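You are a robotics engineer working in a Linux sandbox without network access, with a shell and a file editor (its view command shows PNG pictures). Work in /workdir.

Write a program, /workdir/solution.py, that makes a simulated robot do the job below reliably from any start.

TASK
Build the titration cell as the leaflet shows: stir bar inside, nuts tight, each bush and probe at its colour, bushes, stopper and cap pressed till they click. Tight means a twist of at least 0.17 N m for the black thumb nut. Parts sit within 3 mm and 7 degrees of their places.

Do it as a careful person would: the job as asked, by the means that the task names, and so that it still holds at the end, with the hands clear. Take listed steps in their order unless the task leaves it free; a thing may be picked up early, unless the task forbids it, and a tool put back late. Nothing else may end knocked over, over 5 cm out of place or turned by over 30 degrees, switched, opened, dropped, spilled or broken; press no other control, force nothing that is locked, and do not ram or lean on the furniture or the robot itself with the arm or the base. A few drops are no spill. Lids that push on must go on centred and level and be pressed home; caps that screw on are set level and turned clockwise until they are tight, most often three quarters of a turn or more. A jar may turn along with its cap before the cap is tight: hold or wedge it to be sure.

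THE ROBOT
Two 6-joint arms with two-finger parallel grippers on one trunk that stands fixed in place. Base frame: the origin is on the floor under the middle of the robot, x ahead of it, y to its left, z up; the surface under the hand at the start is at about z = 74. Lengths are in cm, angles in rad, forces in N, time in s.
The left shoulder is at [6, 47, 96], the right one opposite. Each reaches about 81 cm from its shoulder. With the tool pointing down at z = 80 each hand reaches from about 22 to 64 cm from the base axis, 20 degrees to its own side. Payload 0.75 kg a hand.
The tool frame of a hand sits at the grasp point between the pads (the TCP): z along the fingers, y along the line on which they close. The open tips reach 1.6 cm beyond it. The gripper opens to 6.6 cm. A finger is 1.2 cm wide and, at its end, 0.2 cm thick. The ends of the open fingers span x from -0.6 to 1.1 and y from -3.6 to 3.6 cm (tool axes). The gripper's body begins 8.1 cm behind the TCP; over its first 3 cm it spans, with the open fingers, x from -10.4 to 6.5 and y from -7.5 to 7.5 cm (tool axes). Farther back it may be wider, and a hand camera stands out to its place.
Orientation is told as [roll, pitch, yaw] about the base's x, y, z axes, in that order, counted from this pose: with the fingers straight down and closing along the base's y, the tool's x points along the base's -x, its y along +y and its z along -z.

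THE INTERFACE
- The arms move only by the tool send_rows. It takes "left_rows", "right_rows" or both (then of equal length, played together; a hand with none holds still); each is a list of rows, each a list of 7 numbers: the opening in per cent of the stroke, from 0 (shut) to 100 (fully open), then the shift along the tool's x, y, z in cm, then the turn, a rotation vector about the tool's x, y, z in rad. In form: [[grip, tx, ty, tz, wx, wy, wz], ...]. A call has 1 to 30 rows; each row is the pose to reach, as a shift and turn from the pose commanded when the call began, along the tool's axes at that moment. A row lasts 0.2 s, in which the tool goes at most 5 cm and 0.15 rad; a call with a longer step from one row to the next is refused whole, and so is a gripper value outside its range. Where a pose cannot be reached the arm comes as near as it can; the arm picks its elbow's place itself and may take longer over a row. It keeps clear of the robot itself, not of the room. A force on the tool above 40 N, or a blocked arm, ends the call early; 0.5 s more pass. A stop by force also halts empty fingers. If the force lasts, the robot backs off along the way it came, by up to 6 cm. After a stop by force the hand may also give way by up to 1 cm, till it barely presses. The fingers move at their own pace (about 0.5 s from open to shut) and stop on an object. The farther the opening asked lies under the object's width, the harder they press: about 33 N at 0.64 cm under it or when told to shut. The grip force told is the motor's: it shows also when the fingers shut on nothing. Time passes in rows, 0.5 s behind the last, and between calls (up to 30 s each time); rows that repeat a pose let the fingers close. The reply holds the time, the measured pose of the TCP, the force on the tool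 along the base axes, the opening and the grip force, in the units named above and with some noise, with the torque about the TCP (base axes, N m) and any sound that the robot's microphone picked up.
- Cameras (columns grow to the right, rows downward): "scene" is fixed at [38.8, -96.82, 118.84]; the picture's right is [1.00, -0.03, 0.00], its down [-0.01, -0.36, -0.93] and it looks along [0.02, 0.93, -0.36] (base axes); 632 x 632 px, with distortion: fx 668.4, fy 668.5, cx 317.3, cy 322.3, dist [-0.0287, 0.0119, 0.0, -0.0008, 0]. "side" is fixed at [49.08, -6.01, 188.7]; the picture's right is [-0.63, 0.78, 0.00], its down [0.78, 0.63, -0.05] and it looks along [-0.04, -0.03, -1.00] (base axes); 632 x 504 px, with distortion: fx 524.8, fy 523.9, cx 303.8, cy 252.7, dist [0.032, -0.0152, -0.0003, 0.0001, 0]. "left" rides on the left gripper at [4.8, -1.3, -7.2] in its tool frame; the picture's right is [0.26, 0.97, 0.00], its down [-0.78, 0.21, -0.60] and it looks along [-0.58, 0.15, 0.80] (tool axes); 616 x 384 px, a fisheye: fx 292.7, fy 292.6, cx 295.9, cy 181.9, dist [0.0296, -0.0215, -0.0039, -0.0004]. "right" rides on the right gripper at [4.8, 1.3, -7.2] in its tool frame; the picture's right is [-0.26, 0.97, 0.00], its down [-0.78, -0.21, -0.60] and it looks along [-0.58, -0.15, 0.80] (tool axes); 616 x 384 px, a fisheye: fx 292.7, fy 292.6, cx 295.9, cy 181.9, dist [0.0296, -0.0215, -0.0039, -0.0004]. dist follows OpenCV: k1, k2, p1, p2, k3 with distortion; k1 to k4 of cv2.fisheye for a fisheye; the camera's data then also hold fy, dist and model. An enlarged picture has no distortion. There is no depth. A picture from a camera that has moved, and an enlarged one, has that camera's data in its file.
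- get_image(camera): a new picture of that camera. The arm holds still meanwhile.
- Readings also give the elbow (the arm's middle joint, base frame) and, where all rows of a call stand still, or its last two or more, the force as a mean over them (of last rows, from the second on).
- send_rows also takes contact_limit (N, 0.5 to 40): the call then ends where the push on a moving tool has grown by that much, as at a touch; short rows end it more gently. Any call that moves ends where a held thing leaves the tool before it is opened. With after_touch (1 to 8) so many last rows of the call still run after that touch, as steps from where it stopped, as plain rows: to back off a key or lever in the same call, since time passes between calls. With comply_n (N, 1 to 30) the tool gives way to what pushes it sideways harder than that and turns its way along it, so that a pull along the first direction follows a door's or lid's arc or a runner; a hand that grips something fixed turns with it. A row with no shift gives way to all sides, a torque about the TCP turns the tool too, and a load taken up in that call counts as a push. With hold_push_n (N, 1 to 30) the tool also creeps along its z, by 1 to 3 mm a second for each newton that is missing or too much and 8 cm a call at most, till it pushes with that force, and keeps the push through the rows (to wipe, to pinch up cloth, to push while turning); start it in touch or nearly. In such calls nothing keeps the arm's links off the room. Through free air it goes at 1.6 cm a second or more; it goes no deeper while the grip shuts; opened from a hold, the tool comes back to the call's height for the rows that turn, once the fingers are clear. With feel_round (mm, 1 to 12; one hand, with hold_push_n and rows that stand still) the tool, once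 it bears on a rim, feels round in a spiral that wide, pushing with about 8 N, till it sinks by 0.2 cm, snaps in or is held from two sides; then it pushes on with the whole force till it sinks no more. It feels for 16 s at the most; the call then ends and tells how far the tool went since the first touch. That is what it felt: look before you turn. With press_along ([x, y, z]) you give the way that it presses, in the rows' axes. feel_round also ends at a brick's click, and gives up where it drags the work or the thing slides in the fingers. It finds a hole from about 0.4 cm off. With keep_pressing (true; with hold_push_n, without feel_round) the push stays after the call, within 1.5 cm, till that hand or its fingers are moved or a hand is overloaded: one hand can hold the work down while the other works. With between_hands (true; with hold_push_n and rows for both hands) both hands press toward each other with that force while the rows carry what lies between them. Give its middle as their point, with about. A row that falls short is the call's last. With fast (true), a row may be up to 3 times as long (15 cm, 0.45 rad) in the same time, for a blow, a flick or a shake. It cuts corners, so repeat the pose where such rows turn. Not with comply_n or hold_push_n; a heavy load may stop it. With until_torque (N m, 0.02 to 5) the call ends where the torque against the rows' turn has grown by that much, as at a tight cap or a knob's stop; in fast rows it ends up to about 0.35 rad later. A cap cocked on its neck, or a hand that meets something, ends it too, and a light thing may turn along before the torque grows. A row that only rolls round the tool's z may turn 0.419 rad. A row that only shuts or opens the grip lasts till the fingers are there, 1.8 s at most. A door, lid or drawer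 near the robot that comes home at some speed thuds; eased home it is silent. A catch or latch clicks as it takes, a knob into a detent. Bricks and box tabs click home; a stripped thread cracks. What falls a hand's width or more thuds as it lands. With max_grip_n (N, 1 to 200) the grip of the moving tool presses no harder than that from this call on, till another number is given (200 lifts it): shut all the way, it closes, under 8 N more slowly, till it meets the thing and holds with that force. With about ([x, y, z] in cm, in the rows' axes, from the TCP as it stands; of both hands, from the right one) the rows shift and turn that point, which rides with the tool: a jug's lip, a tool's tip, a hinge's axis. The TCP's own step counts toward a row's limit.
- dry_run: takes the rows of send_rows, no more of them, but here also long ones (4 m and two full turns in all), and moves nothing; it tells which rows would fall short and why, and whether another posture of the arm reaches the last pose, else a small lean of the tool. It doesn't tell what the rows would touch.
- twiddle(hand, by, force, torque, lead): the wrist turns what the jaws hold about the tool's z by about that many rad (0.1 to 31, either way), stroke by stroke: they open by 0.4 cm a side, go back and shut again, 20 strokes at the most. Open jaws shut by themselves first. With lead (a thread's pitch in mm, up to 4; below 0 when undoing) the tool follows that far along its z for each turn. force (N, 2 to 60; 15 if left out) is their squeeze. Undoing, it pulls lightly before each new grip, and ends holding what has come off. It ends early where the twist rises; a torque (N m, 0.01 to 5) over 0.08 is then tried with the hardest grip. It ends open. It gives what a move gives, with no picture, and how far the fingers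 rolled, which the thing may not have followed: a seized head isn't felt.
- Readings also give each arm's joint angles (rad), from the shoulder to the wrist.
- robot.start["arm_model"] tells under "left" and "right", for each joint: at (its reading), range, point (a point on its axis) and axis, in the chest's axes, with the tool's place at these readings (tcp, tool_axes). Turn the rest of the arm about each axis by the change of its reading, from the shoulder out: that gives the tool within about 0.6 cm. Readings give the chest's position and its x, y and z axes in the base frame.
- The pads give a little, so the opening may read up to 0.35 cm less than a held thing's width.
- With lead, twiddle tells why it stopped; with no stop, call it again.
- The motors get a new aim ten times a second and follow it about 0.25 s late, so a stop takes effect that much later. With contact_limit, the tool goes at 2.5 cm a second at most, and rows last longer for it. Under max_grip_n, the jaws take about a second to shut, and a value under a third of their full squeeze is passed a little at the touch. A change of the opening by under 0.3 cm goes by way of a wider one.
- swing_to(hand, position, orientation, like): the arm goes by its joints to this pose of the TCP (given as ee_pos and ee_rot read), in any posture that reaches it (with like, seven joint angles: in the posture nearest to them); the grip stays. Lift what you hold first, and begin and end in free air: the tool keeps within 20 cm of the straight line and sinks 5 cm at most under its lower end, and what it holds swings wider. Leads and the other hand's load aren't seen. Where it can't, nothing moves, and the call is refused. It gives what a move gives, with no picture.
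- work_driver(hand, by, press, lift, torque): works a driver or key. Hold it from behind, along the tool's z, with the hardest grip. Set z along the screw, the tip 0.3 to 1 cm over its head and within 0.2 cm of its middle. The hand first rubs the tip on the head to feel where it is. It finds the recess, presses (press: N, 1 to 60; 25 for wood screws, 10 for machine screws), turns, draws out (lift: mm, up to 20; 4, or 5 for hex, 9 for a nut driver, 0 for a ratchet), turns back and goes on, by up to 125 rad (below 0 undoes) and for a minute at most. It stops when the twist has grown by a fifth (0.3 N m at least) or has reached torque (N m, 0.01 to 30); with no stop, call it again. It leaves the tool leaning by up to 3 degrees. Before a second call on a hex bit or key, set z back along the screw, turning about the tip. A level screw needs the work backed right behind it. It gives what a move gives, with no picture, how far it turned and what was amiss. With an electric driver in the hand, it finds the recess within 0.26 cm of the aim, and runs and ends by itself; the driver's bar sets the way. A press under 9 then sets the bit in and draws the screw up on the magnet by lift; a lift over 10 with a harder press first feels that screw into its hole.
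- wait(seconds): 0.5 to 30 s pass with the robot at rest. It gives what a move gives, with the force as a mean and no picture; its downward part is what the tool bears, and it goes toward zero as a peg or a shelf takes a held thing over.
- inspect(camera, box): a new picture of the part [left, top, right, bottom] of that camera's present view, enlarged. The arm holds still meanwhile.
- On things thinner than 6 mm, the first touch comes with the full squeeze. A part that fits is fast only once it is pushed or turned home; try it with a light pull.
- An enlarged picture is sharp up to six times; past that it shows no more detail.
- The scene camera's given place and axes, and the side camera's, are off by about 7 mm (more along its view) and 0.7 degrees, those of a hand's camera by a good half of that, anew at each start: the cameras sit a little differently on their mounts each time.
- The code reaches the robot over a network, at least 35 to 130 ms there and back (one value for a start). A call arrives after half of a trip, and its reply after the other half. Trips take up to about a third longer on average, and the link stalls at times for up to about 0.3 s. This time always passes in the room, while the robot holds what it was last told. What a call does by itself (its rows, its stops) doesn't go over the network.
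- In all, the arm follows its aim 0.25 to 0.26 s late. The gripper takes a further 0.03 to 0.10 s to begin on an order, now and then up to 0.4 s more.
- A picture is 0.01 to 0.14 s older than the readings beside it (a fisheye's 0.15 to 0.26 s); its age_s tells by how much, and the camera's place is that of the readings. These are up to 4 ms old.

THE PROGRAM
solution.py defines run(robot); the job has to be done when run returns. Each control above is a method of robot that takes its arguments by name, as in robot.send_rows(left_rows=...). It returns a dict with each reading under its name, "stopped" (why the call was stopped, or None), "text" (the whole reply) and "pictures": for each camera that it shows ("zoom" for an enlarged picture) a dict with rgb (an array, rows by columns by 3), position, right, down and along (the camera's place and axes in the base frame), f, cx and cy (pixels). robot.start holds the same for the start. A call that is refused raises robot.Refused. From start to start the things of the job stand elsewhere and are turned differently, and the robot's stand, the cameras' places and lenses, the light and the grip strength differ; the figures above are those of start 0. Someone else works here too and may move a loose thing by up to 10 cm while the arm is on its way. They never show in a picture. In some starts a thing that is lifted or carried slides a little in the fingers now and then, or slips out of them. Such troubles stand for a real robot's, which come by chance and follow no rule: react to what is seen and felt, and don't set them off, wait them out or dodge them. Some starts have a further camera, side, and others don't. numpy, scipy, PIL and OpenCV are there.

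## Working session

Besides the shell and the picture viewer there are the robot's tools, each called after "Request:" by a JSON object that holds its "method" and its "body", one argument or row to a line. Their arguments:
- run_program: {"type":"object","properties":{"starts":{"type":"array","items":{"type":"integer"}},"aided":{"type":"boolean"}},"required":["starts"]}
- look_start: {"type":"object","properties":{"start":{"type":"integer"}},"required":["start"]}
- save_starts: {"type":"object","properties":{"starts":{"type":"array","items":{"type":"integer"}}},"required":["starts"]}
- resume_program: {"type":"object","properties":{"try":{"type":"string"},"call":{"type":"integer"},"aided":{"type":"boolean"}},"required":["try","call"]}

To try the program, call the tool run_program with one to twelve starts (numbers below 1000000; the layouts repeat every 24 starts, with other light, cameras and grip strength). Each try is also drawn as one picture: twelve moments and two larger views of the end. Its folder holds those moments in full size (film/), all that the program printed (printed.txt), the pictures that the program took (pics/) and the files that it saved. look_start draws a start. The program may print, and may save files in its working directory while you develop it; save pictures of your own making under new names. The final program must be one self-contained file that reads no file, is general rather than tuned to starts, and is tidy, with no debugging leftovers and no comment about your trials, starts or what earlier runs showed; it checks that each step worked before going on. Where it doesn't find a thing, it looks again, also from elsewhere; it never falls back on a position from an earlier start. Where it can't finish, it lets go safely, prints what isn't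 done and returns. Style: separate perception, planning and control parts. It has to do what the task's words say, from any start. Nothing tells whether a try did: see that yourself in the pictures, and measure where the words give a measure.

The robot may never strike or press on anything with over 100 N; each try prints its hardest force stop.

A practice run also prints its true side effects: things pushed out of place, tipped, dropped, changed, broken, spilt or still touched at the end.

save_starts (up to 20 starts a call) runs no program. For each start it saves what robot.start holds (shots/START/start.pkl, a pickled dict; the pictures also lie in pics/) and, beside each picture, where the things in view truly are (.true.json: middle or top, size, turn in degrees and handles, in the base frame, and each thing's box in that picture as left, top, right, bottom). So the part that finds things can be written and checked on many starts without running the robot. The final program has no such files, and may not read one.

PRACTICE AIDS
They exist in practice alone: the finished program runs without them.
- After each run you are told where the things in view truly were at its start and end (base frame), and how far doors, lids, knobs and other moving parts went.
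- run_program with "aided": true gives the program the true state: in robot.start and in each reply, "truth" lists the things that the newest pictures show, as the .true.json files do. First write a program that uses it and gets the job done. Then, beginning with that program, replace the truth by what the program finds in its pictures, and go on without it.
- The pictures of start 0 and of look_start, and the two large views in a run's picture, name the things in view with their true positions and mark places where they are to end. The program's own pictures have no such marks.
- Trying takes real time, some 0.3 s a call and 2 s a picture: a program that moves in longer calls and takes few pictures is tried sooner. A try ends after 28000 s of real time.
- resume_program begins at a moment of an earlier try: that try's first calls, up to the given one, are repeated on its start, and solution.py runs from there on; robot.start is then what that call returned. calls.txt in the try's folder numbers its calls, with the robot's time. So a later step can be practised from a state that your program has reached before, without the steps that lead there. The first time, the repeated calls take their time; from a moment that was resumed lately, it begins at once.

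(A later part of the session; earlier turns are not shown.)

```bash
cd /workdir; cat src/f_planning.py src/g_control.py
```

```text
# ======================================================================================
# Planning: where to look from, how to hold a part and which way to carry it
# ======================================================================================

TRAVEL_GAP = 2.5
HOVER = 3.5                 # how far over a part on the table the hand waits
PICK_PLAY, RELEASE_PLAY = 1.8, 0.8      # how much wider than a part the fingers open
LEG_COST = 4.0
STROKE_STEP = 0.12         # rad between the tool poses that turn a nut
SPINS = rot_z(np.arange(24) * np.pi / 12)


def clearance(moving, fixed, most):
    """The least gap between two lists of bodies, or of the first above the table."""
    gaps = [body.bottom - TABLE for body in moving]
    return min(most, *gaps, *(a.gap_to(b, most) for a in moving for b in fixed))


def excess(value, limit):
    return np.maximum(value - limit, 0.0)


def pinch(lean, heading, at, floor):
    """The tool pose with the pads over a point and the fingertips just at a floor."""
    R = leaning(lean, heading)
    lowest = (at_height(FINGER_TIP, FINGERTIP[2]) @ R[2]).min()
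    return Pose([*(at - R @ PAD)[:2], floor - lowest], R)


@lru_cache(maxsize=None)
def grasps(kind):
    """Tool poses in a part's frame; spinning them about its axis gives all the ways to hold it."""
    leans, (low, high) = np.radians([0, 10, 20, 28, 35, 42, 48, 54, 62, 70]), kind.band
    floors = [] if kind is BAR else np.arange(low, max(high - 1.2, low + 0.1), 0.7)
    found = [pinch(lean, 0.0, ORIGIN, floor) for lean in leans for floor in floors]
    if "lying" in kind.rests:
        rest = kind.rests["lying"]
        found += [rest.inverse() @ pinch(lean, heading, rest(kind.mark), 0.15)
                  for lean in leans[:7] for heading in (0.0, np.pi)]
    if "overturned" in kind.rests:
        floor = kind.length - high + 0.3
        found += [kind.rests["overturned"].inverse() @ pinch(lean, 0.0, ORIGIN, floor)
                  for lean in leans[2:8]]
    return found


def strain(q):
    """How ill postures suit fine work: near a limit, stretched, or with the wrist in line."""
    bend = q[..., 2] - ELBOW_STRAIGHT
    cost = ((excess(0.75, bend) / 0.35) ** 2 + 3.0 * excess(0.35, np.abs(q[..., 4]))
            + 0.2 * q[..., 3] ** 2 + 0.1 * q[..., 5] ** 2)
    feasible = (bend > 0.3) & ((q > JOINT_LOW + 0.12) & (q < JOINT_HIGH - 0.12)).all(-1)
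    return np.where(feasible, cost, np.inf)


class Place:
    """A pose of a part, with the cost of each way to hold it there: by arm, grasp and spin.

    The part comes or goes straight up by rise. Costs grow as ways are checked for room.
    """

    def __init__(self, planner, part, pose, rise, play, extra=0.0):
        self.planner, self.part, self.pose, self.rise, self.play = planner, part, pose, rise, play
        ways = grasps(part.kind)
        self.R = pose.R @ SPINS @ np.array([way.R for way in ways])[:, None]
        self.p = pose(np.einsum("sij,gj->gsi", SPINS, [way.p for way in ways]))
        self.cost = np.full((len(planner.arms), *self.p.shape[:2]), np.inf)
        self.checked, self.is_last = set(), False
        level = (np.abs(self.R[..., 2, 1]) < 0.1) & (self.R[..., 2, 2] < -0.25)
        p, R = self.p[level], self.R[level]
        hand = planner.hand_cost(p, R) + extra
        for cost, arm in zip(self.cost, planner.arms):
            low = arm.linkage.solve(p, R)
            cost[level] = hand + (strain(low) + strain(arm.linkage.solve(p + UP * rise, R, low))) / 2

    def tool(self, way):
        return Pose(self.p[way[1:]], self.R[way[1:]])

    def check(self, way):
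        """Adds what the things nearby cost a way; True if that had been done before."""
        if way in self.checked:
            return True
        self.checked.add(way)
        arm, part = self.planner.arms[way[0]], self.part
        fixed = self.planner.obstacles(arm, part, idle=True)
        for height in (0.0, 0.35, self.rise / 2, self.rise):
            tool = self.tool(way).raised(height)
            fingers, *rest = arm.linkage.bodies(arm.linkage.solve(tool.p, tool.R),
                                                part.kind.width + self.play, arm.side)
            near, far = clearance([fingers], fixed, 0.5), clearance(rest, [*fixed, part.at(self.pose)], 2.5)
            if near < 0.05 or far < 0.6:
                self.cost[way] = np.inf
                return False
            if height == 0.35:
                self.cost[way] += 4.0 * (0.5 - near) + 0.6 * (2.5 - far) - 0.2
        return False


class Leg:
    """The cheapest way to carry a part from one place to another in one hold."""

    def __init__(self, start, end):
        self.start, self.end = start, end
        sides = start.part.kind.sides or len(SPINS)
        a, b = (place.cost.reshape(*place.cost.shape[:2], sides, -1) for place in (start, end))
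        total = a.min(2) + b.min(2)
        arm, grasp, turn = map(int, np.unravel_index(total.argmin(), total.shape))
        self.ways = [(arm, grasp, int(side[arm, grasp, :, turn].argmin()) * total.shape[2] + turn)
                     for side in (a, b)]
        self.cost, self.arm = total[arm, grasp, turn] + LEG_COST, start.planner.arms[arm]

    def check(self):
        return self.start.check(self.ways[0]) and self.end.check(self.ways[1])

    @property
    def pick(self):
        return self.start.tool(self.ways[0])

    @property
    def hold(self):
        """The part's pose in the tool's frame."""
        return self.pick.inverse() @ self.start.pose

    @property
    def goal(self):
        """The part's pose at the end."""
        return self.end.tool(self.ways[1]) @ self.hold


def cheapest(routes):
    """The legs of the cheapest of some routes, each a list of places; empty if none is open."""
    heap = [(0.0, k) for k in range(len(routes))]
    while heap:
        known, k = heapq.heappop(heap)
        legs = [Leg(a, b) for a, b in zip(routes[k], routes[k][1:])]
        cost = sum(leg.cost for leg in legs)
        if cost < np.inf:
            if cost <= known + 1e-9 and all(leg.check() for leg in legs):
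                return legs
            heapq.heappush(heap, (cost, k))
    return []


class Planner:
    """Chooses postures and ways for the arms from what is known of the world."""

    def __init__(self, arms, world):
        self.arms, self.world = arms, world

    def viewing(self, arm, target, distance, slant, lean, swerve=0.0):
        """Joint angles from which the camera sees a target, slanting from straight down."""
        heading = bearing(target - arm.linkage.shoulder) + swerve
        R = leaning(lean, heading)
        eye = target - distance * leaning(slant, heading)[:, 2]
        tool = arm.linkage.within_reach(Pose(eye - R @ arm.mount.p, R))
        return arm.linkage.solve(tool.p, tool.R)

    def watching(self, arm):
        """The posture in which an idle arm looks on."""
        return self.viewing(arm, self.world.cell.pose.p + UP * 12.0, 35.0, 1.15, 0.95)

    def overview(self, arm):
        """A posture from which the middle of the table shows."""
        return self.viewing(arm, np.array([50.0, 0.0, TABLE]), 48.0, 0.7, 0.6)

    def tour(self, arm):
        """Postures from which to see the cell from all round, and the arm's half of the table."""
        cell, side = self.world.cell.pose.p, np.sign(arm.linkage.shoulder[1])
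        near = [(34, 0.8, 0.5, 0.0), (27, 0.55, 0.25, 0.55), (27, 0.95, 0.7, 0.55),
                (24, 0.95, 0.7, 0.0), (27, 0.95, 0.7, -0.55), (27, 0.55, 0.25, -0.55)]
        far = [(6, 27), (-12, 31), (-12, 12)]
        return ([self.viewing(arm, cell + UP * 6.0, distance, slant, lean, swerve * side)
                 for distance, slant, lean, swerve in near]
                + [self.viewing(arm, cell + [x, y * side, 0], 33.0, 0.35, 0.1) for x, y in far])

    def round_trip(self, arm, place):
        """Postures from which to see what lies around a place on the table."""
        return [self.viewing(arm, place, distance, slant, slant - 0.3, swerve)
                for distance, slant, swerve in ((30, 0.3, 0.0), (29, 0.6, 0.6), (29, 0.6, -0.6))]

    def haunts(self, part):
        """The places on the table round which to look for a part, the likeliest first."""
        places = list(self.world.cell.pose.p + at_height(
            [[-12, 22], [3, 22], [-15, -3], [-12, -27], [5, -27]], 0.0))
        if part.last_seen is None:
            return places
        places.sort(key=lambda place: flat_distance(place, part.last_seen))
        return [np.array([*part.last_seen[:2], TABLE]), *places]

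    def in_order(self, parts):
        """The parts of a step, with the seats farthest from the rack's arm first."""
        shoulder = self.arms[1].linkage.shoulder
        return sorted(parts, key=lambda part: -flat_distance(part.home.p, shoulder))

    def obstacles(self, arm, load=None, idle=False):
        """What an arm must keep clear of; with idle, the other arm is taken to be looking on."""
        other = arm.other
        bodies = other.linkage.bodies(self.watching(other), STROKE, other.side) if idle else other.bodies()
        return [body for body in (*self.world.bodies, *bodies, BENCH) if body is not load]

    def hand_cost(self, p, R):
        """What tool poses cost for their lean, for lying low and for nearing the leaflet."""
        corners = p[:, None] + np.einsum("nij,cj->nci", R, PALM.hull.corners)
        height = corners[..., 2] - TABLE
        limit = np.maximum(self.world.cell.pose.p[0] + 12.0, p[:, :1] + 1.0)
        behind = (corners[..., 0] - 0.3 * height - limit).max(1)
        cost = (1.5 * (np.arccos(np.minimum(-R[:, 2, 2], 1.0)) - 0.5) ** 2 + 0.3 * excess(3.0, height.min(1))
                + excess(behind, 0.0))
        return np.where((height.min(1) > 0.6) & (behind < 3.0), cost, np.inf)

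    def goals(self, part):
        """The places that count as a part's own: for the bar, any low over the vessel's floor."""
        if part.kind is not BAR:
            return [Place(self, part, part.home, part.kind.entry + 1.2, RELEASE_PLAY)]
        goals = []
        for yaw, slope, fall in grid(np.arange(12) * np.pi / 6, (0.0, 0.5), (0.3, 1.1, 1.9, 2.7)):
            pose = Pose(part.home.p, rot_z(yaw) @ rot_y(np.pi / 2 + slope)) @ Pose(-BAR.mark)
            pose = pose.raised(part.home.p[2] + fall - part.at(pose).bottom)
            for ahead in (-1.2, 1.2):
                goals.append(Place(self, part, pose.shifted(rot_z(yaw)[:, 0] * ahead),
                                   POST_TOP - VESSEL_FLOOR, RELEASE_PLAY, 0.8 * fall + slope))
        return goals

    def relays(self, part, rests):
        """Free places on the table where a part may be set down and taken anew, by spot."""
        kind, ground = part.kind, self.world.ground
        others = np.vstack([body.pose(body.shape.skin[::4]) for body in self.world.bodies
                            if body is not part]) * [1, 1, 0] + UP * (TABLE + 0.5)
        room, spots = (1.5 if kind is LID else 3.5), []
        for at in [part.pose.p[:2], *(ground.middle[:2] + grid(span(20, 5), span(45, 5)))]:
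            near = others[np.linalg.norm(others[:, :2] - at, axis=1) < kind.shape.hull.radius * 2 + room]
            poses = [Pose([*at, TABLE], rot_z(yaw + part.pose.yaw)) @ kind.rests[rest] for rest in rests
                     for yaw in np.arange(12 if kind.sides == 1 or rest == "lying" else 1) * np.pi / 6]
            spots.append([Place(self, part, pose, HOVER, PICK_PLAY) for pose in poses
                          if ground.distance(pose(kind.shape.hull.corners)).max() < 1.0
                          and kind.shape.hull.distance(pose.inverse()(near)).min(initial=room) >= room])
        return spots

    def route(self, part):
        """The legs by which a part gets to its own place."""
        kind = part.kind
        racked = "racked" in kind.rests and part.pose.tilt < 0.5
        start = Place(self, part, part.pose, kind.entry + 0.8 if racked else HOVER, PICK_PLAY)
        for tool in part.tried:
            start.cost[:, (start.R * tool.R).sum((-1, -2)) > 2.85] += 2.0
        goals = self.goals(part)
        for goal in goals:
            goal.is_last = True
        routes = [[start, goal] for goal in goals]
        legs = cheapest(routes)
        if racked or legs and legs[0].cost < 2 * LEG_COST + 2.0:
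            return legs
        goals = sorted(goals, key=lambda goal: goal.cost.min())[:12]
        upright = kind.stands and part.pose.tilt < 2.0
        spots = self.relays(part, ["upright" if upright else "lying"])
        legs = cheapest(routes + [[start, relay, goal] for spot in spots for relay in spot for goal in goals])
        if legs:
            return legs
        spots = self.relays(part, [rest for rest in kind.rests if rest in ("upright", "lying")])
        return cheapest([[start, first, second, goals[0]] for spot in spots
                         for first, second in itertools.permutations(spot, 2)])

    def stroke(self, nut):
        """The arm that can turn a nut farthest in one go, and its tool poses for that, clockwise."""
        strokes = []
        for arm, lean in itertools.product(self.arms, np.radians(np.arange(5, 56, 5))):
            at, tools = nut.home.p, []
            ahead = bearing(at - arm.linkage.shoulder)
            for sense in (-1, 1):
                tools.reverse()
                q = arm.linkage.solve(at, leaning(lean, ahead))
                for turn in np.arange(sense > 0, 14) * STROKE_STEP * -sense:
                    tool = pinch(lean, ahead - turn, at, at[2] + NUT.band[0])
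                    before, q = q, arm.linkage.solve(tool.p + UP * 0.6, tool.R, q)
                    if (strain(q) + self.hand_cost(tool.p[None], tool.R[None])[0] > 2.0
                            or abs(q[4]) < 0.25 or turn and np.abs(q - before).max() > 0.3):
                        break
                    tools.append(tool)
            strokes.append((len(tools) * np.cos(lean), arm, tools[::-1]))
        return max(strokes, key=lambda stroke: stroke[0])[1:]

    def swings(self, arm, goal):
        """Pairs of postures over the arm's own and over a goal, with a clear swing between."""
        def moving(q):
            bodies = arm.linkage.bodies(q, max(arm.width, arm.opening), arm.side)
            return bodies + ([arm.load.at(bodies[0].pose @ arm.hold)] if arm.load else [])

        def lifted(q, level):
            height = max(0.0, TABLE + level - min(body.bottom for body in moving(q)))
            tool = arm.linkage.within_reach(arm.linkage.tool(q).raised(height))
            return arm.linkage.solve(tool.p, tool.R, q) if height else q

        fixed = self.obstacles(arm, arm.load)
        for level in (4.0, 7.0, 10.0, 13.0, 15.5, 18.0, 20.5, 24.0, 30.0):
            a, b = lifted(arm.q, level), lifted(goal, level)
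            way = np.linspace(a, b, int(np.abs(b - a) @ [25, 25, 15, 5, 5, 3]) + 3)
            if level == 30.0 or all(clearance(moving(q), fixed, TRAVEL_GAP) >= TRAVEL_GAP for q in way):
                yield a, b
# ======================================================================================
# Control: moving an arm with soft, sticking joints
# ======================================================================================

# How far a joint's aim leads its angle while that falls and while it rises: a fixed part
# in rad, and a part for each N m of the arm's weight on the joint.
LEAD_FALLING = np.array([[-0.7, -2.8, -8.2, -4.8, -6.4, -5.0], [0, -4.6, -2.5, -19, 0, 0]]) * 1e-3
LEAD_RISING = np.array([[0.7, -2.0, 12.6, 4.8, 6.7, 5.0], [0, -0.5, -3.4, -19, -14, 0]]) * 1e-3
STIFFNESS = np.array([43.0, 250.0, 230.0, 20.0, 50.0, 10.0])     # N m per rad
LANDING_NOISE = np.array([1.5, 2.5, 3.0, 2.5, 2.5, 2.5]) * 1e-3
LEAST_STEP = 4e-4


class Trouble(Exception):
    """Something went wrong that the step at hand cannot mend by itself."""


class Refusal(Trouble):
    """The robot would not do what it was asked."""


class Link:
    """Passes calls to the robot, and counts the latches that are heard to take and let go."""

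    def __init__(self, robot):
        self.robot, self.start, self.latches = robot, robot.start, 0

    def __call__(self, control, **arguments):
        try:
            reply = getattr(self.robot, control)(**arguments)
        except self.robot.Refused as refusal:
            raise Refusal(str(refusal)) from refusal
        heard = str(reply.get("heard"))
        self.latches += heard.count("snap") + heard.count("click") - heard.count("pop")
        return reply


class Arm:
    """One arm. reading and aim are the robot's joint angles, q the true ones."""

    def __init__(self, link, side):
        start = link.start
        self.link, self.side = link, side
        self.signs = np.array([-1, 1, 1, -1, 1, -1]) if side == "left" else np.ones(6)
        self.linkage = Linkage(np.add(start["chest position"], start["arm_model"][side]["point"][1]))
        self.offsets, self.bias = np.zeros(6), Pose()
        self.trim = np.zeros((2, 6))
        self.other, self.load, self.hold = None, None, None
        self.note(start)
        self.aim, self.opening = self.reading, STROKE
        self.told_mount = self.linkage.tool(self.reading).inverse() @ View(start["pictures"][side]).told
        self.mount = self.told_mount

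    def note(self, reply):
        def told(name):
            return np.array(reply[f"{self.side}_{name}"], float)

        tool = Pose(told("ee_pos"), Rotation.from_euler("xyz", told("ee_rot")).as_matrix() @ HAND_DOWN)
        angles = np.delete(told("joint angles"), 2) * self.signs
        self.reading = self.linkage.approach(angles, tool, ORIGIN, spread(0.01, 1e-3), 1e-3)
        self.width, self.torque = float(told("gripper_width")), told("wrist_torque")
        self.force = told("ft_force")

    def holds(self, part):
        return abs(self.width + 0.1 - part.kind.width) < 0.4

    def take_up(self, reply, aim, may_stop=False):
        """Notes the reply to a move toward an aim; False if the move was cut short."""
        self.note(reply)
        self.aim = self.reading if reply["stopped"] else aim
        if self.load and not self.holds(self.load):
            raise Trouble(f"the {self.load.name} has slipped")
        if reply["stopped"] and not may_stop:
            raise Trouble(reply["stopped"])
        return not reply["stopped"]

    @property
    def q(self):
        return self.reading + self.offsets

    @property
    def tool(self):
        return self.bias @ self.linkage.tool(self.q)

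    @property
    def camera(self):
        return self.tool @ self.mount

    @property
    def height(self):
        """How far the load is over its seat."""
        return self.load.height_of(self.tool @ self.hold)

    def over_seat(self, height):
        """The tool pose that holds the load a height over its seat."""
        home = self.load.home_for(self.tool @ self.hold)
        return home.shifted(home.axis * height) @ self.hold.inverse()

    def camera_at(self, reading):
        return self.linkage.tool(reading + self.offsets) @ self.mount

    def bodies(self):
        return [body.at(self.bias @ body.pose)
                for body in self.linkage.bodies(self.q, self.width, self.side)]

    def leads(self, q):
        """How far the aims lead the joints while these fall and while they rise."""
        load = np.array([np.ones(6), self.linkage.weight_torques(q)])
        return (np.array([LEAD_FALLING, LEAD_RISING]) * load).sum(1) + self.trim

    def aim_for(self, q, step):
        """The aim that brings each joint to q by a step, or leaves it at rest."""
        falling, rising = self.leads(q)
        share = (1 + np.sign(step) * (np.abs(step) > LEAST_STEP)) / 2
        return q - self.offsets + falling + share * (rising - falling)

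    def send(self, aims, may_stop=False, **options):
        """Plays joint aims as rows; False if the robot cut them short."""
        rows, last = [], self.aim
        for aim in aims:
            twist = self.linkage.tool(last).twist_to(self.linkage.tool(aim))
            count = int(max(np.linalg.norm(twist[:3]) / 4.0, np.linalg.norm(twist[3:]) / 0.145)) + 1
            rows += list(np.linspace(last, aim, count + 1)[1:])
            last = aim
        for first in range(0, len(rows), 30):
            origin = self.linkage.tool(self.aim).inverse()
            steps = [origin @ self.linkage.tool(aim) for aim in rows[first:first + 30]]
            grip = 100 * self.opening / STROKE
            table = [[float(value) for value in (grip, *step.p, *rot_log(step.R))] for step in steps]
            reply = self.link("send_rows", **{f"{self.side}_rows": table}, **options)
            if not self.take_up(reply, rows[first:first + 30][-1], may_stop):
                return False
        return True

    def track(self, path, **options):
        """Follows true joint angles and comes to rest at the last."""
        aims = [self.aim_for(q, q - before) for before, q in zip([self.q, *path], path)]
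        return self.send(aims + aims[-1:], **options)

    def swing(self, q):
        """Goes to true joint angles through free air; False if the robot will not."""
        aim = self.aim_for(q, q - self.q)
        tool = self.linkage.tool(aim)
        try:
            reply = self.link(
                "swing_to", hand=self.side, position=tool.p.tolist(),
                orientation=Rotation.from_matrix(tool.R @ HAND_DOWN).as_euler("xyz").tolist(),
                like=np.insert(aim * self.signs, 2, 0.0).tolist())
        except Refusal:
            return False
        self.bias = Pose()
        return self.take_up(reply, aim)

    def line_to(self, goal, pace, q=None):
        """Joint angles along a straight line to a tool pose, pace cm apart."""
        goal, path = self.bias.inverse() @ goal, [self.q if q is None else q]
        start = self.linkage.tool(path[0])
        twist = start.twist_to(goal)
        count = int(max(np.linalg.norm(twist[:3]) / pace, np.linalg.norm(twist[3:]) / 0.135)) + 1
        for share in np.arange(1, count + 1) / count:
            tool = self.linkage.within_reach(start.toward(goal, share))
            path.append(self.linkage.approach(path[-1], tool, ORIGIN, spread(0.005, 0.002), 0.1))
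        return path[1:]

    def glide(self, *goals, pace=2.0, **options):
        path = []
        for goal in goals:
            path += self.line_to(goal, pace, path[-1] if path else None)
        return self.track(path, **options)

    def step_to(self, goal, point, tolerance):
        """The step of those joints that bring a point of the tool surest to its goal.

        Each joint that moves lands a little off, so the others are better left at rest.
        """
        at = self.tool @ Pose(point)
        miss = at.twist_to(goal @ Pose(point)) / tolerance
        jacobian = self.linkage.jacobian(self.q, self.bias.inverse()(at.p)) / tolerance[:, None]
        best = (np.inf, None)
        for moving in grid(*[(0, 1)] * 6)[1:]:
            columns = jacobian * moving
            step = np.linalg.solve(columns.T @ columns + np.eye(6) / 0.1 ** 2, columns.T @ miss)
            risk = ((columns @ step - miss) ** 2).sum() + ((columns * LANDING_NOISE) ** 2).sum()
            best = min(best, (risk, step), key=lambda option: option[0])
        return best[1], np.linalg.norm(miss)

    def settle(self, goal, point, tolerance, tries=5):
        """Trims the tool, in free air, till a point of it is within a tolerance of its goal."""
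        for _ in range(tries):
            step, miss = self.step_to(goal, point, np.array(tolerance))
            debug("settle", miss, (self.tool @ Pose(point)).twist_to(goal @ Pose(point)), step)
            if miss < 1.0:
                return True
            start, target = self.q, self.q + step
            self.track([target])
            for sense, trim in zip((-1, 1), self.trim):
                trim += 0.5 * np.clip(target - self.q, -0.008, 0.008) * (sense * step > LEAST_STEP)
        return False

    def press(self, q, force):
        """Bears down through the load with a force, in N, without leaving a posture."""
        jacobian = self.linkage.jacobian(q, self.linkage.tool(q)(self.hold.p))
        torques = -jacobian[2] * force / 100
        aim = self.aim_for(q, np.sign(torques)) + torques / STIFFNESS
        self.send([(self.aim + aim) / 2, aim, aim])

    def open_to(self, width):
        self.opening = min(width, STROKE)
        self.send([self.aim])

    def shut(self, force=200.0):
        self.opening = 0.0
        self.send([self.aim], max_grip_n=force)
```

```bash
cd /workdir; cat src/h_job.py hook.py mk.py x/full.py x/nonut.py x/rest.py cat.py dev.py
```

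```text
# ======================================================================================
# The job
# ======================================================================================

ATTEMPTS = 7
PRESSING = (0.5, 3.0, 6.0, 10.0, 14.0)      # N
LIGHT_GRIP, FIRM_GRIP = 6.0, 30.0           # N, to run a nut down and to tighten it
SNUG, TIGHT = 0.05, 0.28                    # N m; the reading holds up to 0.1 of joint friction


class Job:
    """Builds the cell, part by part."""

    def __init__(self, robot):
        self.link = Link(robot)
        self.arms = [Arm(self.link, "left"), Arm(self.link, "right")]
        self.arms[0].other, self.arms[1].other = self.arms[::-1]
        self.world = World()
        self.sight = Sight(self.link, self.arms, self.world)
        self.planner = Planner(self.arms, self.world)
        self.leg = None         # the leg last begun
        self.latches_due = 0    # the count of latches once the part at hand is fast
        self.undone = {part.name: "is not in place" for part in self.world.parts}

    def run(self):
        try:
            self.persist(self.explore)
            self.assemble()
        except Trouble as trouble:
            print(f"Giving up: {trouble}")
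        self.withdraw()
        for name, fault in self.undone.items():
            print(f"Not done: the {name} {fault}")

    def assemble(self):
        for step in self.world.steps:
            for part in self.planner.in_order(step):
                if part.fitted:
                    continue
                self.latches_due = self.link.latches + part.kind.clicks
                self.persist(self.fit, part)
                if part.kind.thread:
                    self.undone[part.name] = "is not tight"
                    self.persist(self.tighten, part)
                if self.link.latches < self.latches_due:
                    self.undone[part.name] = "was not heard to click"
                else:
                    del self.undone[part.name]
                debug("snap", self, part.name)

    def persist(self, action, *arguments):
        """Does an action, and takes it up again from where things stand after each trouble."""
        for attempts_left in reversed(range(ATTEMPTS)):
            try:
                return action(*arguments)
            except Trouble as trouble:
                debug("say", "TROUBLE", trouble)
                self.take_stock()
                if not attempts_left:
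                    raise

    def take_stock(self):
        """Lets things come to rest, and notes what the hands have lost."""
        reply = self.link("wait", seconds=1.5)
        for arm in self.arms:
            arm.note(reply)
            if arm.load and not arm.holds(arm.load):
                arm.load.lose(arm.tool(PAD))
                arm.load = None
            elif not arm.load and arm.opening == 0.0:
                arm.open_to(arm.width + RELEASE_PLAY)

    def withdraw(self):
        """Puts back what a hand still holds, and takes both hands clear."""
        for arm in self.arms:
            try:
                if arm.load:
                    self.set_down(arm, self.leg.start.pose, self.leg.start.rise)
                if self.world.cell.pose:
                    self.stand_by(arm)
            except Trouble as trouble:
                print(f"The {arm.side} hand is not clear: {trouble}")

    # Getting about

    def travel(self, arm, goal):
        """Takes an arm, over all that stands in its way, to a posture in free air."""
        for rise, over in self.planner.swings(arm, goal):
            if np.abs(rise - arm.q).max() > 0.01:
                arm.glide(arm.bias @ arm.linkage.tool(rise))
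            if arm.swing(over):
                arm.glide(arm.linkage.tool(goal))
                return
        raise Trouble(f"the {arm.side} arm finds no way")

    def stand_by(self, arm):
        watching = self.planner.watching(arm)
        if np.linalg.norm(arm.tool.p - arm.linkage.tool(watching).p) > 2.0:
            self.travel(arm, watching)

    def reach(self, arm, tool):
        """Takes an arm to a tool pose, once the other one looks on."""
        self.stand_by(arm.other)
        self.travel(arm, arm.linkage.solve(tool.p, tool.R))

    # Looking

    def look_from(self, arm, postures):
        views = []
        for posture in postures:
            self.travel(arm, posture)
            if arm.opening < STROKE:
                arm.open_to(STROKE)
            views.append(self.sight.take(arm))
        return views

    def explore(self):
        """Finds the cell, calibrates both arms on it, and finds the parts."""
        self.find_cell()
        views = []
        for arm in self.arms:
            self.stand_by(arm.other)
            own = self.look_from(arm, self.planner.tour(arm))
            self.sight.calibration.learn(arm, own)
            if self.sight.calibration.count(arm) < 3:
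                raise Trouble(f"the {arm.side} hand's camera does not show the cell")
            views += own
        debug("explored", self, views)
        self.sight.survey([placed(view) for view in views])
        debug("snap", self, "survey")
        for part in self.world.parts:
            if part.pose is None:
                self.find(part)

    def find_cell(self):
        if self.sight.find_cell(self.sight.take_scene(), 0.012):
            return
        for arm in self.arms:
            if self.sight.find_cell(self.look_from(arm, [self.planner.overview(arm)])[0], 0.05):
                return
        raise Trouble("the cell is nowhere to be seen")

    def find(self, part):
        """Looks for a part near where it last was, and then all over the table."""
        for place in self.planner.haunts(part):
            arm = min(self.arms, key=lambda arm: flat_distance(arm.linkage.shoulder, place))
            self.stand_by(arm.other)
            views = self.look_from(arm, self.planner.round_trip(arm, place))
            self.sight.search([part], views, place, (16.0, 16.0), upset=True)
            debug("found", self, part, views)
            if part.pose:
                return
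        raise Trouble(f"the {part.name} is nowhere to be seen")

    def gauge(self, arm, part):
        if not self.sight.gauge(arm, part):
            if arm.load is not part and not part.fitted:
                part.lose(part.middle)
            raise Trouble(f"the {part.name} does not show at its seat")

    # Carrying

    def fit(self, part):
        """Brings a part to its own place, by way of other places if it has to."""
        for _ in range(4):
            if not any(arm.load for arm in self.arms):
                self.pick(part)
            leg = self.leg
            if not leg.end.is_last:
                self.set_down(leg.arm, leg.goal, leg.end.rise)
            elif part.kind is BAR:
                return self.lay_in(leg)
            else:
                return self.install(leg)
        raise Trouble(f"the {part.name} gets no nearer to its place")

    def pick(self, part):
        if part.pose is None:
            self.find(part)
        legs = self.planner.route(part)
        if not legs:
            place = part.middle
            part.lose(place)
            raise Trouble(f"there is no way to bring the {part.name} to its place")
        leg = self.leg = legs[0]
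        arm = leg.arm
        debug("say", "leg", part.name, [(l.arm.side, round(np.degrees(np.pi - l.pick.tilt)), round(l.cost, 1)) for l in legs])
        self.reach(arm, leg.pick.raised(HOVER))
        arm.open_to(part.kind.width + PICK_PLAY)
        if not self.sight.spot(arm, part):
            part.lose(part.middle)
            raise Trouble(f"the {part.name} is not where it was")
        part.tried.append(leg.pick)
        self.grasp(arm, part, leg.hold)
        part.tried.pop()
        arm.glide(arm.tool.raised(leg.start.rise))

    def grasp(self, arm, part, hold):
        """Comes down on a part from over it, and takes it in a given hold."""
        tool = part.pose @ hold.inverse()
        arm.glide(tool.raised(max(arm.tool.p[2] - tool.p[2] - 1.0, 1.0)), tool)
        arm.settle(tool, PAD, spread((0.13, 0.13, 0.15), 0.03))
        arm.shut()
        debug("grip", arm.width, hold.twist_to(arm.tool.inverse() @ part.pose))
        if not arm.holds(part):
            part.lose(part.middle)
            raise Trouble(f"the fingers missed the {part.name}")
        hold = arm.tool.inverse() @ part.pose
        arm.load, arm.hold = part, hold.shifted(-hold(part.kind.mark) * [0, 1, 0])

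    def release(self, arm, rise):
        """Lets go of the load without pulling at it, and rises."""
        part = arm.load
        arm.press(arm.q, PRESSING[0])
        part.pose, arm.load = arm.tool @ arm.hold, None
        arm.open_to(part.kind.width + RELEASE_PLAY)
        arm.glide(arm.tool.raised(rise))

    def set_down(self, arm, pose, rise, sink=0.2):
        part, tool = arm.load, pose @ arm.hold.inverse()
        self.reach(arm, tool.raised(rise))
        arm.glide(tool.raised(-sink), pace=1.0)
        self.release(arm, rise)
        part.pose = pose

    def lay_in(self, leg):
        """Lets the stir bar go low inside the vessel."""
        bar = leg.arm.load
        self.set_down(leg.arm, leg.goal, leg.end.rise, sink=0.0)
        bar.fitted = True

    # Fitting

    def install(self, leg):
        """Puts the held part into its seat, and presses on till it is seen and heard to be home."""
        arm, part = leg.arm, leg.arm.load
        self.reach(arm, (leg.goal @ arm.hold.inverse()).raised(part.kind.entry + 0.8))
        self.gauge(arm, part)
        self.enter(arm)
        for attempts_left in reversed(range(3)):
            self.push_home(arm)
            self.release(arm, 2.5)
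            self.gauge(arm, part)
            debug("say", "  at", part.home_for(part.pose).twist_to(part.pose)[:5], part.is_down, self.link.latches - self.latches_due)
            if part.is_down and (self.link.latches >= self.latches_due or not attempts_left):
                part.fitted = True
                part.pose = part.home_for(part.pose) if part.kind.clicks else part.pose
                return
            if not part.is_started or not attempts_left:
                raise Trouble(f"the {part.name} is not in its seat")
            self.grasp(arm, part, leg.hold)

    def enter(self, arm):
        """Starts the load into its seat; the shoulder alone takes it over the last of the way."""
        kind, tip = arm.load.kind, arm.hold.p
        mouth = arm.line_to(arm.over_seat(kind.entry), 9.0)[-1]
        lift = np.eye(6)[1] / arm.linkage.jacobian(mouth, arm.linkage.tool(mouth)(tip))[2, 1]
        poise = arm.bias @ arm.linkage.tool(mouth + 0.4 * lift)
        arm.glide(poise)
        arm.settle(poise, tip, spread((0.06, 0.06, 0.25), (0.02, 0.02, 0.008 if kind is LID else 0.1)), 6)
        down = arm.q - lift * (arm.height - kind.entry + 0.2)
        arm.track([(arm.q + down) / 2, down])
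        debug("enter", self, arm)
        for depth in (0.8, 1.4):
            arm.glide(arm.over_seat(kind.entry - depth), pace=0.3)
            debug("enter", self, arm)
            if arm.height < kind.entry - 0.35:
                return
        raise Trouble(f"the {arm.load.name} does not go into its seat")

    def push_home(self, arm):
        """Takes the load down its seat in stages, and presses harder till it is home."""
        floor = arm.load.kind.thread
        for height in np.arange(floor + 0.1, arm.height - 0.3, 1.6)[::-1]:
            arm.glide(arm.over_seat(height), pace=0.5)
            debug("enter", self, arm)
            if arm.height > height + 1.0:
                return
        seated = arm.line_to(arm.over_seat(floor), 9.0)[-1]
        for force in PRESSING:
            arm.press(seated, force)
            debug("enter", self, arm)
            if self.link.latches >= self.latches_due and (arm.load.kind.clicks or arm.height < floor + 0.1 or force > 5):
                return

    def tighten(self, nut):
        arm, tools = self.planner.stroke(nut)
        self.run_down(arm, nut, tools)
        middle = len(tools) // 2
        tools = tools[max(middle - 6, 0):middle + 7]
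        self.straddle(arm, nut, tools[0])
        arm.shut(FIRM_GRIP)
        twists = []
        for first in range(1, len(tools), 2):
            moved = arm.glide(*tools[first:first + 2], may_stop=True)
            twists.append(arm.torque[2])
            if not moved or sum(twist > TIGHT for twist in twists) > 1:
                break
        debug("say", "  twists", np.array(twists))
        arm.open_to(NUT.width + 1.0)
        arm.glide(arm.tool.raised(3.0))
        if max(twists) <= TIGHT:
            raise Trouble(f"the {nut.name} is not tight")
        nut.pose = nut.home

    def straddle(self, arm, nut, tool):
        """Lowers the open fingers round a nut; tool is their pose for when the nut is home."""
        self.reach(arm, tool.raised(3.0))
        arm.open_to(NUT.width + 1.0)
        self.gauge(arm, nut)
        height = max(nut.height_of(nut.pose), 0.0)
        arm.glide(tool.raised(height + 2.0), tool.raised(height))
        return height

    def run_down(self, arm, nut, tools):
        """Turns a nut with a light grip, stroke by stroke, till it is snug."""
        height = self.straddle(arm, nut, tools[0])
        gain = THREAD_PITCH * STROKE_STEP * (len(tools) - 1) / (2 * np.pi)
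        for left in np.arange(height, -0.1, -gain):
            poses = [tool.raised(max(left, 0.0)) for tool in tools]
            arm.shut(LIGHT_GRIP)
            turned = arm.glide(*poses[1:], may_stop=True, until_torque=SNUG)
            arm.open_to(NUT.width + 1.0)
            if not turned:
                break
            arm.glide(*poses[-2::-1])
        debug("say", "  run down", height, left, turned, arm.side, len(tools))
        nut.pose = nut.home.raised(max(left, 0.0))
        arm.glide(arm.tool.raised(3.0))


def run(robot):
    Job(robot).run()
# ---- development hook ----
import pickle as _pk, io as _io, time as _time, traceback as _tb, base64 as _b64, zlib as _zl, os as _os
np.set_printoptions(precision=2,suppress=True,linewidth=200)
class Proxy:
    def __init__(s,robot,n=0):
        s.robot,s.n,s.start,s.Refused,s.log,s.truth,s.job=robot,n,robot.start,robot.Refused,[],{},None
        s.keep(robot.start)
    def keep(s,r):
        t=r.get('truth') or []
        if isinstance(t,dict): t=t.get('things',t)
        if t: s.last_truth=t
    def __getattr__(s,name):
        f=getattr(s.robot,name)
        def call(**kw):
            t0=_time.time()
            try: r=f(**kw)
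            except s.Refused as e:
                print('REFUSED',name,str(e)[:200]);s.log.append(dict(n=s.n,name=name,refused=str(e)));raise
            s.n+=1;s.keep(r)
            fr=_tb.extract_stack()[-6:-1]
            s.log.append(dict(n=s.n,name=name,kw=kw,r={k:v for k,v in r.items() if k!='pictures'},dt=_time.time()-t0,where=[x.name for x in fr],
                 before={a.side:(a.aim,a.reading,a.offsets,a.bias.p,a.bias.R) for a in s.job.arms} if s.job else None))
            if r.get('stopped'): print('  STOP',s.n,name,str(r['stopped'])[:90])
            if r.get('heard'): print('  HEARD',s.n,r['heard'],name,[x.name for x in fr][-4:])
            if 'short' in r['text']: print('  TEXT',s.n,[l[:200] for l in r['text'].split('\n') if 'short' in l])
            return r
        return call
def _named():
    d={}
    for k,v in globals().items():
        if isinstance(v,(type,Kind,Shape)) and getattr(v,'__module__',None) in (Pose.__module__,): d[k]=v
        if k in('BUSHES','PROBES'): d.update({f'{k}.{c}':x for c,x in v.items()})
    d.update({k+'.shape':v.shape for k,v in list(d.items()) if isinstance(v,Kind)})
    d['BENCH']=BENCH
    d.update({f'F.{w/10}':finger_shape(round(w/10,1)) for w in range(0,68)})
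    return d
def dumps(obj):
    ids={id(v):k for k,v in _named().items()}
    class P(_pk.Pickler):
        def persistent_id(s,o):
            if isinstance(o,Proxy): return 'ROBOT'
            if isinstance(o,dict) and 'pictures' in o and not KEEP_RGB[0]: return 'NONE'
            return ids.get(id(o))
    b=_io.BytesIO();P(b,4).dump(obj);return b.getvalue()
def loads(b,robot=None):
    d=_named();d['ROBOT']=robot;d['NONE']=None
    class U(_pk.Unpickler):
        def persistent_load(s,k): return d[k]
    return U(_io.BytesIO(b)).load()
def _view_state(v):
    d={k:x for k,x in v.__dict__.items() if k not in('masks','blurs')};d['blurs']={}
    if not KEEP_RGB[0]: d['rgb']=None
    return d
KEEP_RGB=[True];View.__getstate__=_view_state
def save(name,obj,rgb=True):
    KEEP_RGB[0]=rgb;open(name,'wb').write(_zl.compress(dumps(obj),1));KEEP_RGB[0]=True
def load(name,robot=None): return loads(_zl.decompress(open(name,'rb').read()),robot)
def snap(job,tag=''):
    save(f'state_{job.robot.n:04d}.bin',job,rgb=False);print(f'[{job.robot.n}] t={_time.time()-T0:.0f} cpu={_time.process_time():.0f}',tag)
T0=_time.time()
def run(robot):
    if RESUME:
        px=Proxy(robot,RESUME[1]);job=load(globals().get('STATE') or f'/workdir/runs/{RESUME[0]}/state_{RESUME[1]:04d}.bin',px)
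    else:
        px=Proxy(robot);job=Job(px)
    px.job=job
    job.robot=px
    if not hasattr(job,'link'): job.link=Link(px)
    job.link.robot=px
    for o in (job.sight,*job.arms): o.link=job.link
    try: main(job)
    except Exception: print(_tb.format_exc()[-1500:])
    finally: _pk.dump(px.log,open('log.pkl','wb'))
VERBOSE=set(); SHOTS=[0]
def debug(tag,*a):
    if tag in('spot','gauge','check'):
        name,share,views,bodies,covers=a;SHOTS[0]+=1;ims=[]
        print(f'  {tag}#{SHOTS[0]}',name,np.round(share,2))
        if PICS:
            for v in views:
                im=np.ascontiguousarray(v.rgb).copy()
                for b in bodies:
                    e=Edges(v,b,covers)
                    for p,w in zip(e.pixels,e.hits() if len(e) else []): cv2.circle(im,(int(round(p[0]*16)),int(round(p[1]*16))),12,(0,255,0) if w else (255,0,255),-1,cv2.LINE_AA,4)
                ims.append(np.pad(im[::-1,::-1],((0,616-im.shape[0]),(0,0),(0,0))))
            cv2.imwrite(f'dbg_{SHOTS[0]:03d}.jpg',np.hstack(ims)[:,:,::-1],[1,92])
    elif tag=='say': print(*a)
    elif tag=='snap': snap(*a)
    elif tag=='st': st(*a)
    elif tag=='explored': a[0].views=a[1];save('explore.bin',a[0]);a[0].views=None
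    elif tag=='found':
        print('  found',a[1].name,a[1].pose and (a[1].middle,round(a[1].pose.tilt,2)));a[0].views=a[2];save(f'find_{a[0].robot.n:04d}.bin',a[0]);a[0].views=None
    elif tag=='enter' and tag in VERBOSE: st(*a,'  enter')
    elif tag in VERBOSE: print('  ',tag,*[np.array2string(np.array(x)*(1e3 if tag=='settle' and k==2 else 1),precision=3 if k<2 else 0,suppress_small=True) for k,x in enumerate(a)])
PICS=True
GLOBAL={}
def st(job,arm,tag=''): print(tag,'h %.2f'%arm.height,(arm.tool@arm.hold).twist_to(arm.load.home_for(arm.tool@arm.hold))[[0,1,3,4,5]]*[1,1,57,57,57],'F',arm.force,'T',arm.torque,'w',arm.width)
def upgrade(job):
    job.views=None;job.sight.calibration=None
    for a,b in zip(job.arms,job.arms[::-1]):
        a.other=b
        for k,v in dict(trim=np.zeros((2,6)),load=None,hold=None).items(): a.__dict__.setdefault(k,v)
    for p in job.world.parts: p.__dict__.setdefault('last_seen',None)
    return {p.name:p for p in job.world.parts}
import sys,glob
src='\n\n'.join(open(f).read() for f in sorted(glob.glob('/workdir/src/*.py')))
if len(sys.argv)>1:
    src+='\n\n'+open('/workdir/hook.py').read()+'\n'+open(sys.argv[1]).read()+'\nRESUME=%r\n'%((sys.argv[2],int(sys.argv[3])) if len(sys.argv)>2 else None,)
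compile(src,'solution.py','exec');open('/workdir/solution.py','w').write(src)
VERBOSE={'grip','enter'}
def main(job):
    job.run()
VERBOSE={'grip','enter'}
def main(job):
    job.persist(job.explore)
    job.world.steps=[s for s in job.world.steps if s[0].kind is not NUT]
    try: job.assemble()
    finally: job.withdraw();print(job.undone)
VERBOSE={'grip','enter'}
def main(job):
    upgrade(job);job.leg=None;job.undone={p.name:'x' for p in job.world.parts}
    for p in job.world.parts:
        p.tried=[]
        if 'nut' in p.name or 'bar' in p.name: p.fitted=True
    job.sight.landmarks=lambda part:[b for b in Sight.landmarks(job.sight,part) if 'nut' not in b.name]
    globals()['snap']=lambda *a:print('done',a[1],job.robot.n)
    job.assemble();job.withdraw();print(job.undone)
import sys,cv2,numpy as np
run=sys.argv[1];s=float(sys.argv[2])
ims=[cv2.imread(f'/workdir/runs/{run}/dbg_{int(k):03d}.jpg') for k in sys.argv[3:]]
W=max(i.shape[1] for i in ims)
im=np.vstack([np.pad(i,((0,0),(0,W-i.shape[1]),(0,0))) for i in ims])
cv2.imwrite('/workdir/v/a.png',cv2.resize(im,None,fx=s,fy=s,interpolation=cv2.INTER_AREA))
import glob,json,pickle,sys,os
from PIL import Image
ns={}
_src=''.join(open(f).read()+'\n\n' for f in sorted(glob.glob('/workdir/src/*.py')))
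open(f'/workdir/_all{os.getpid()}.tmp','w').write(_src+open('/workdir/hook.py').read());os.replace(f'/workdir/_all{os.getpid()}.tmp','/workdir/_all.py')
from _all import *
import _all
np.set_printoptions(precision=2,suppress=True,linewidth=220)
def pic(f):
    p=json.load(open(f.replace('.png','.json')));p['rgb']=np.array(Image.open(f).convert('RGB'));return p
def lv(f): return View(pic(f))
def draw(view,bodies,covers=(),k=2,slack=0.02,flip=False):
    im=cv2.resize(view.rgb.astype(np.uint8),None,fx=k,fy=k,interpolation=cv2.INTER_CUBIC)
    for b in bodies:
        e=Edges(view,b,covers)
        if not len(e): continue
        for p,w in zip(e.pixels,e.hits()):
            c=(0,255,0) if w else (255,0,255)
            q=(p+0.5)*k-0.5
            cv2.circle(im,(int(round(q[0]*16)),int(round(q[1]*16))),14,c,-1,cv2.LINE_AA,4)
    return im[::-1,::-1].copy() if flip else im
def sheet(ims,out,cols=2,scale=1.0,labels=None):
    W=max(i.shape[1] for i in ims);H=max(i.shape[0] for i in ims);rows=(len(ims)+cols-1)//cols
    M=np.zeros((H*rows,W*cols,3),np.uint8)
    for k,im in enumerate(ims):
        M[k//cols*H:k//cols*H+im.shape[0],k%cols*W:k%cols*W+im.shape[1]]=im
        if labels: cv2.putText(M,str(labels[k]),(k%cols*W+5,k//cols*H+int(18/scale)),0,0.55/scale,(255,255,0),max(1,int(1.5/scale)))
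    if scale!=1: M=cv2.resize(M,None,fx=scale,fy=scale,interpolation=cv2.INTER_AREA)
    Image.fromarray(M).save(out)
```

```bash
cd /workdir; ls runs/021_start24 | head -80; grep -v "enter h" runs/021_start24/printed.txt | head -90 | cut -c1-200
```

```text
calls.txt
dbg_001.jpg
dbg_002.jpg
dbg_003.jpg
dbg_004.jpg
dbg_005.jpg
dbg_006.jpg
dbg_007.jpg
dbg_008.jpg
dbg_009.jpg
dbg_010.jpg
dbg_011.jpg
dbg_012.jpg
dbg_013.jpg
dbg_014.jpg
dbg_015.jpg
dbg_016.jpg
dbg_017.jpg
dbg_018.jpg
dbg_019.jpg
explore.bin
film
film.png
find_0134.bin
find_0261.bin
find_0270.bin
find_0279.bin
find_0291.bin
find_0302.bin
find_0313.bin
find_0325.bin
find_0334.bin
find_0343.bin
find_0354.bin
find_0365.bin
find_0376.bin
find_0388.bin
find_0397.bin
find_0406.bin
find_0417.bin
find_0428.bin
find_0439.bin
find_0451.bin
find_0460.bin
find_0469.bin
find_0480.bin
find_0491.bin
find_0502.bin
find_0514.bin
find_0523.bin
find_0532.bin
find_0543.bin
find_0554.bin
find_0565.bin
find_0577.bin
find_0586.bin
find_0595.bin
find_0606.bin
find_0617.bin
find_0628.bin
log.pkl
pics
printed.txt
solution.py
state_0059.bin
state_0074.bin
state_0118.bin
state_0160.bin
state_0185.bin
state_0215.bin
cell 0.72 [49.88  0.61 74.  ]
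[59] t=68 cpu=22 survey
leg stir bar [('left', 20, np.float64(6.3))]
  spot#1 stir bar 0.72
   grip 0.83 [ 0.043  0.193  0.062 -0.01  -0.003  0.004]
[74] t=88 cpu=24 stir bar
leg lid [('left', 28, np.float64(3.9))]
  spot#2 lid 0.98
   grip 1.71 [-0.06  -0.06   0.101  0.005 -0.004 -0.002]
  gauge#3 lid [0.99 0.86]
TROUBLE the lid does not go into its seat
  gauge#4 lid [0.98 0.82]
  gauge#5 lid [0.99 0.76]
  at [ 0.02 -0.05  0.03  0.   -0.  ] True 0
[118] t=133 cpu=27 lid
leg orange bush [('left', 20, np.float64(3.7))]
  spot#6 orange bush 0.0
TROUBLE the orange bush is not where it was
  found orange bush (array([35.64, 12.65, 75.1 ]), 0.0)
leg orange bush [('right', 35, np.float64(3.6))]
  spot#7 orange bush 0.86
   grip 1.77 [ 0.198 -0.027 -0.039 -0.002  0.004  0.   ]
  gauge#8 orange bush [0.76 0.98]
  HEARD 155 snap send_rows ['push_home', 'press', 'send', '__call__']
  gauge#9 orange bush [0.87 0.99]
  at [-0.01 -0.    0.   -0.    0.  ] True 0
[160] t=177 cpu=33 orange bush
leg blue bush [('left', 42, np.float64(4.2))]
  spot#10 blue bush 0.86
   grip 1.8 [ 0.133  0.043 -0.002 -0.001  0.003  0.001]
  gauge#11 blue bush [0.84 0.98]
  HEARD 180 snap send_rows ['push_home', 'press', 'send', '__call__']
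  gauge#12 blue bush [0.86 0.98]
  at [ 0.  0. -0.  0.  0.] True 0
[185] t=203 cpu=35 blue bush
leg green bush [('right', 28, np.float64(4.3))]
  spot#13 green bush 0.87
   grip 1.84 [ 0.21   0.181  0.018 -0.009  0.004  0.001]
  gauge#14 green bush [0.73 0.96]
  HEARD 210 snap send_rows ['push_home', 'press', 'send', '__call__']
  gauge#15 green bush [0.86 0.96]
  at [-0.02  0.   -0.01  0.    0.01] True 0
[215] t=232 cpu=37 green bush
leg yellow bush [('left', 28, np.float64(3.8))]
  spot#16 yellow bush 0.9
   grip 1.82 [ 0.399  0.025 -0.016  0.001  0.011  0.006]
  gauge#17 yellow bush [0.78 0.97]
  HEARD 239 snap send_rows ['glide', 'track', 'send', '__call__']
  gauge#18 yellow bush [0.38 0.43]
  gauge#19 yellow bush [0.5  0.42]
TROUBLE the yellow bush does not show at its seat
  found yellow bush None
  found yellow bush None
  found yellow bush None
  found yellow bush None
  found yellow bush None
  found yellow bush None
TROUBLE the yellow bush is nowhere to be seen
  found yellow bush None
  found yellow bush None
  found yellow bush None
  found yellow bush None
  found yellow bush None
  found yellow bush None
TROUBLE the yellow bush is nowhere to be seen
  found yellow bush None
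  found yellow bush None
  found yellow bush None
  found yellow bush None
  found yellow bush None
  found yellow bush None
TROUBLE the yellow bush is nowhere to be seen
  found yellow bush None
  found yellow bush None
  found yellow bush None
  found yellow bush None
  found yellow bush None
  found yellow bush None
TROUBLE the yellow bush is nowhere to be seen
  found yellow bush None
  found yellow bush None
  found yellow bush None
  found yellow bush None
  found yellow bush None
  found yellow bush None
TROUBLE the yellow bush is nowhere to be seen
  found yellow bush None
  found yellow bush None
  found yellow bush None
  found yellow bush None
```

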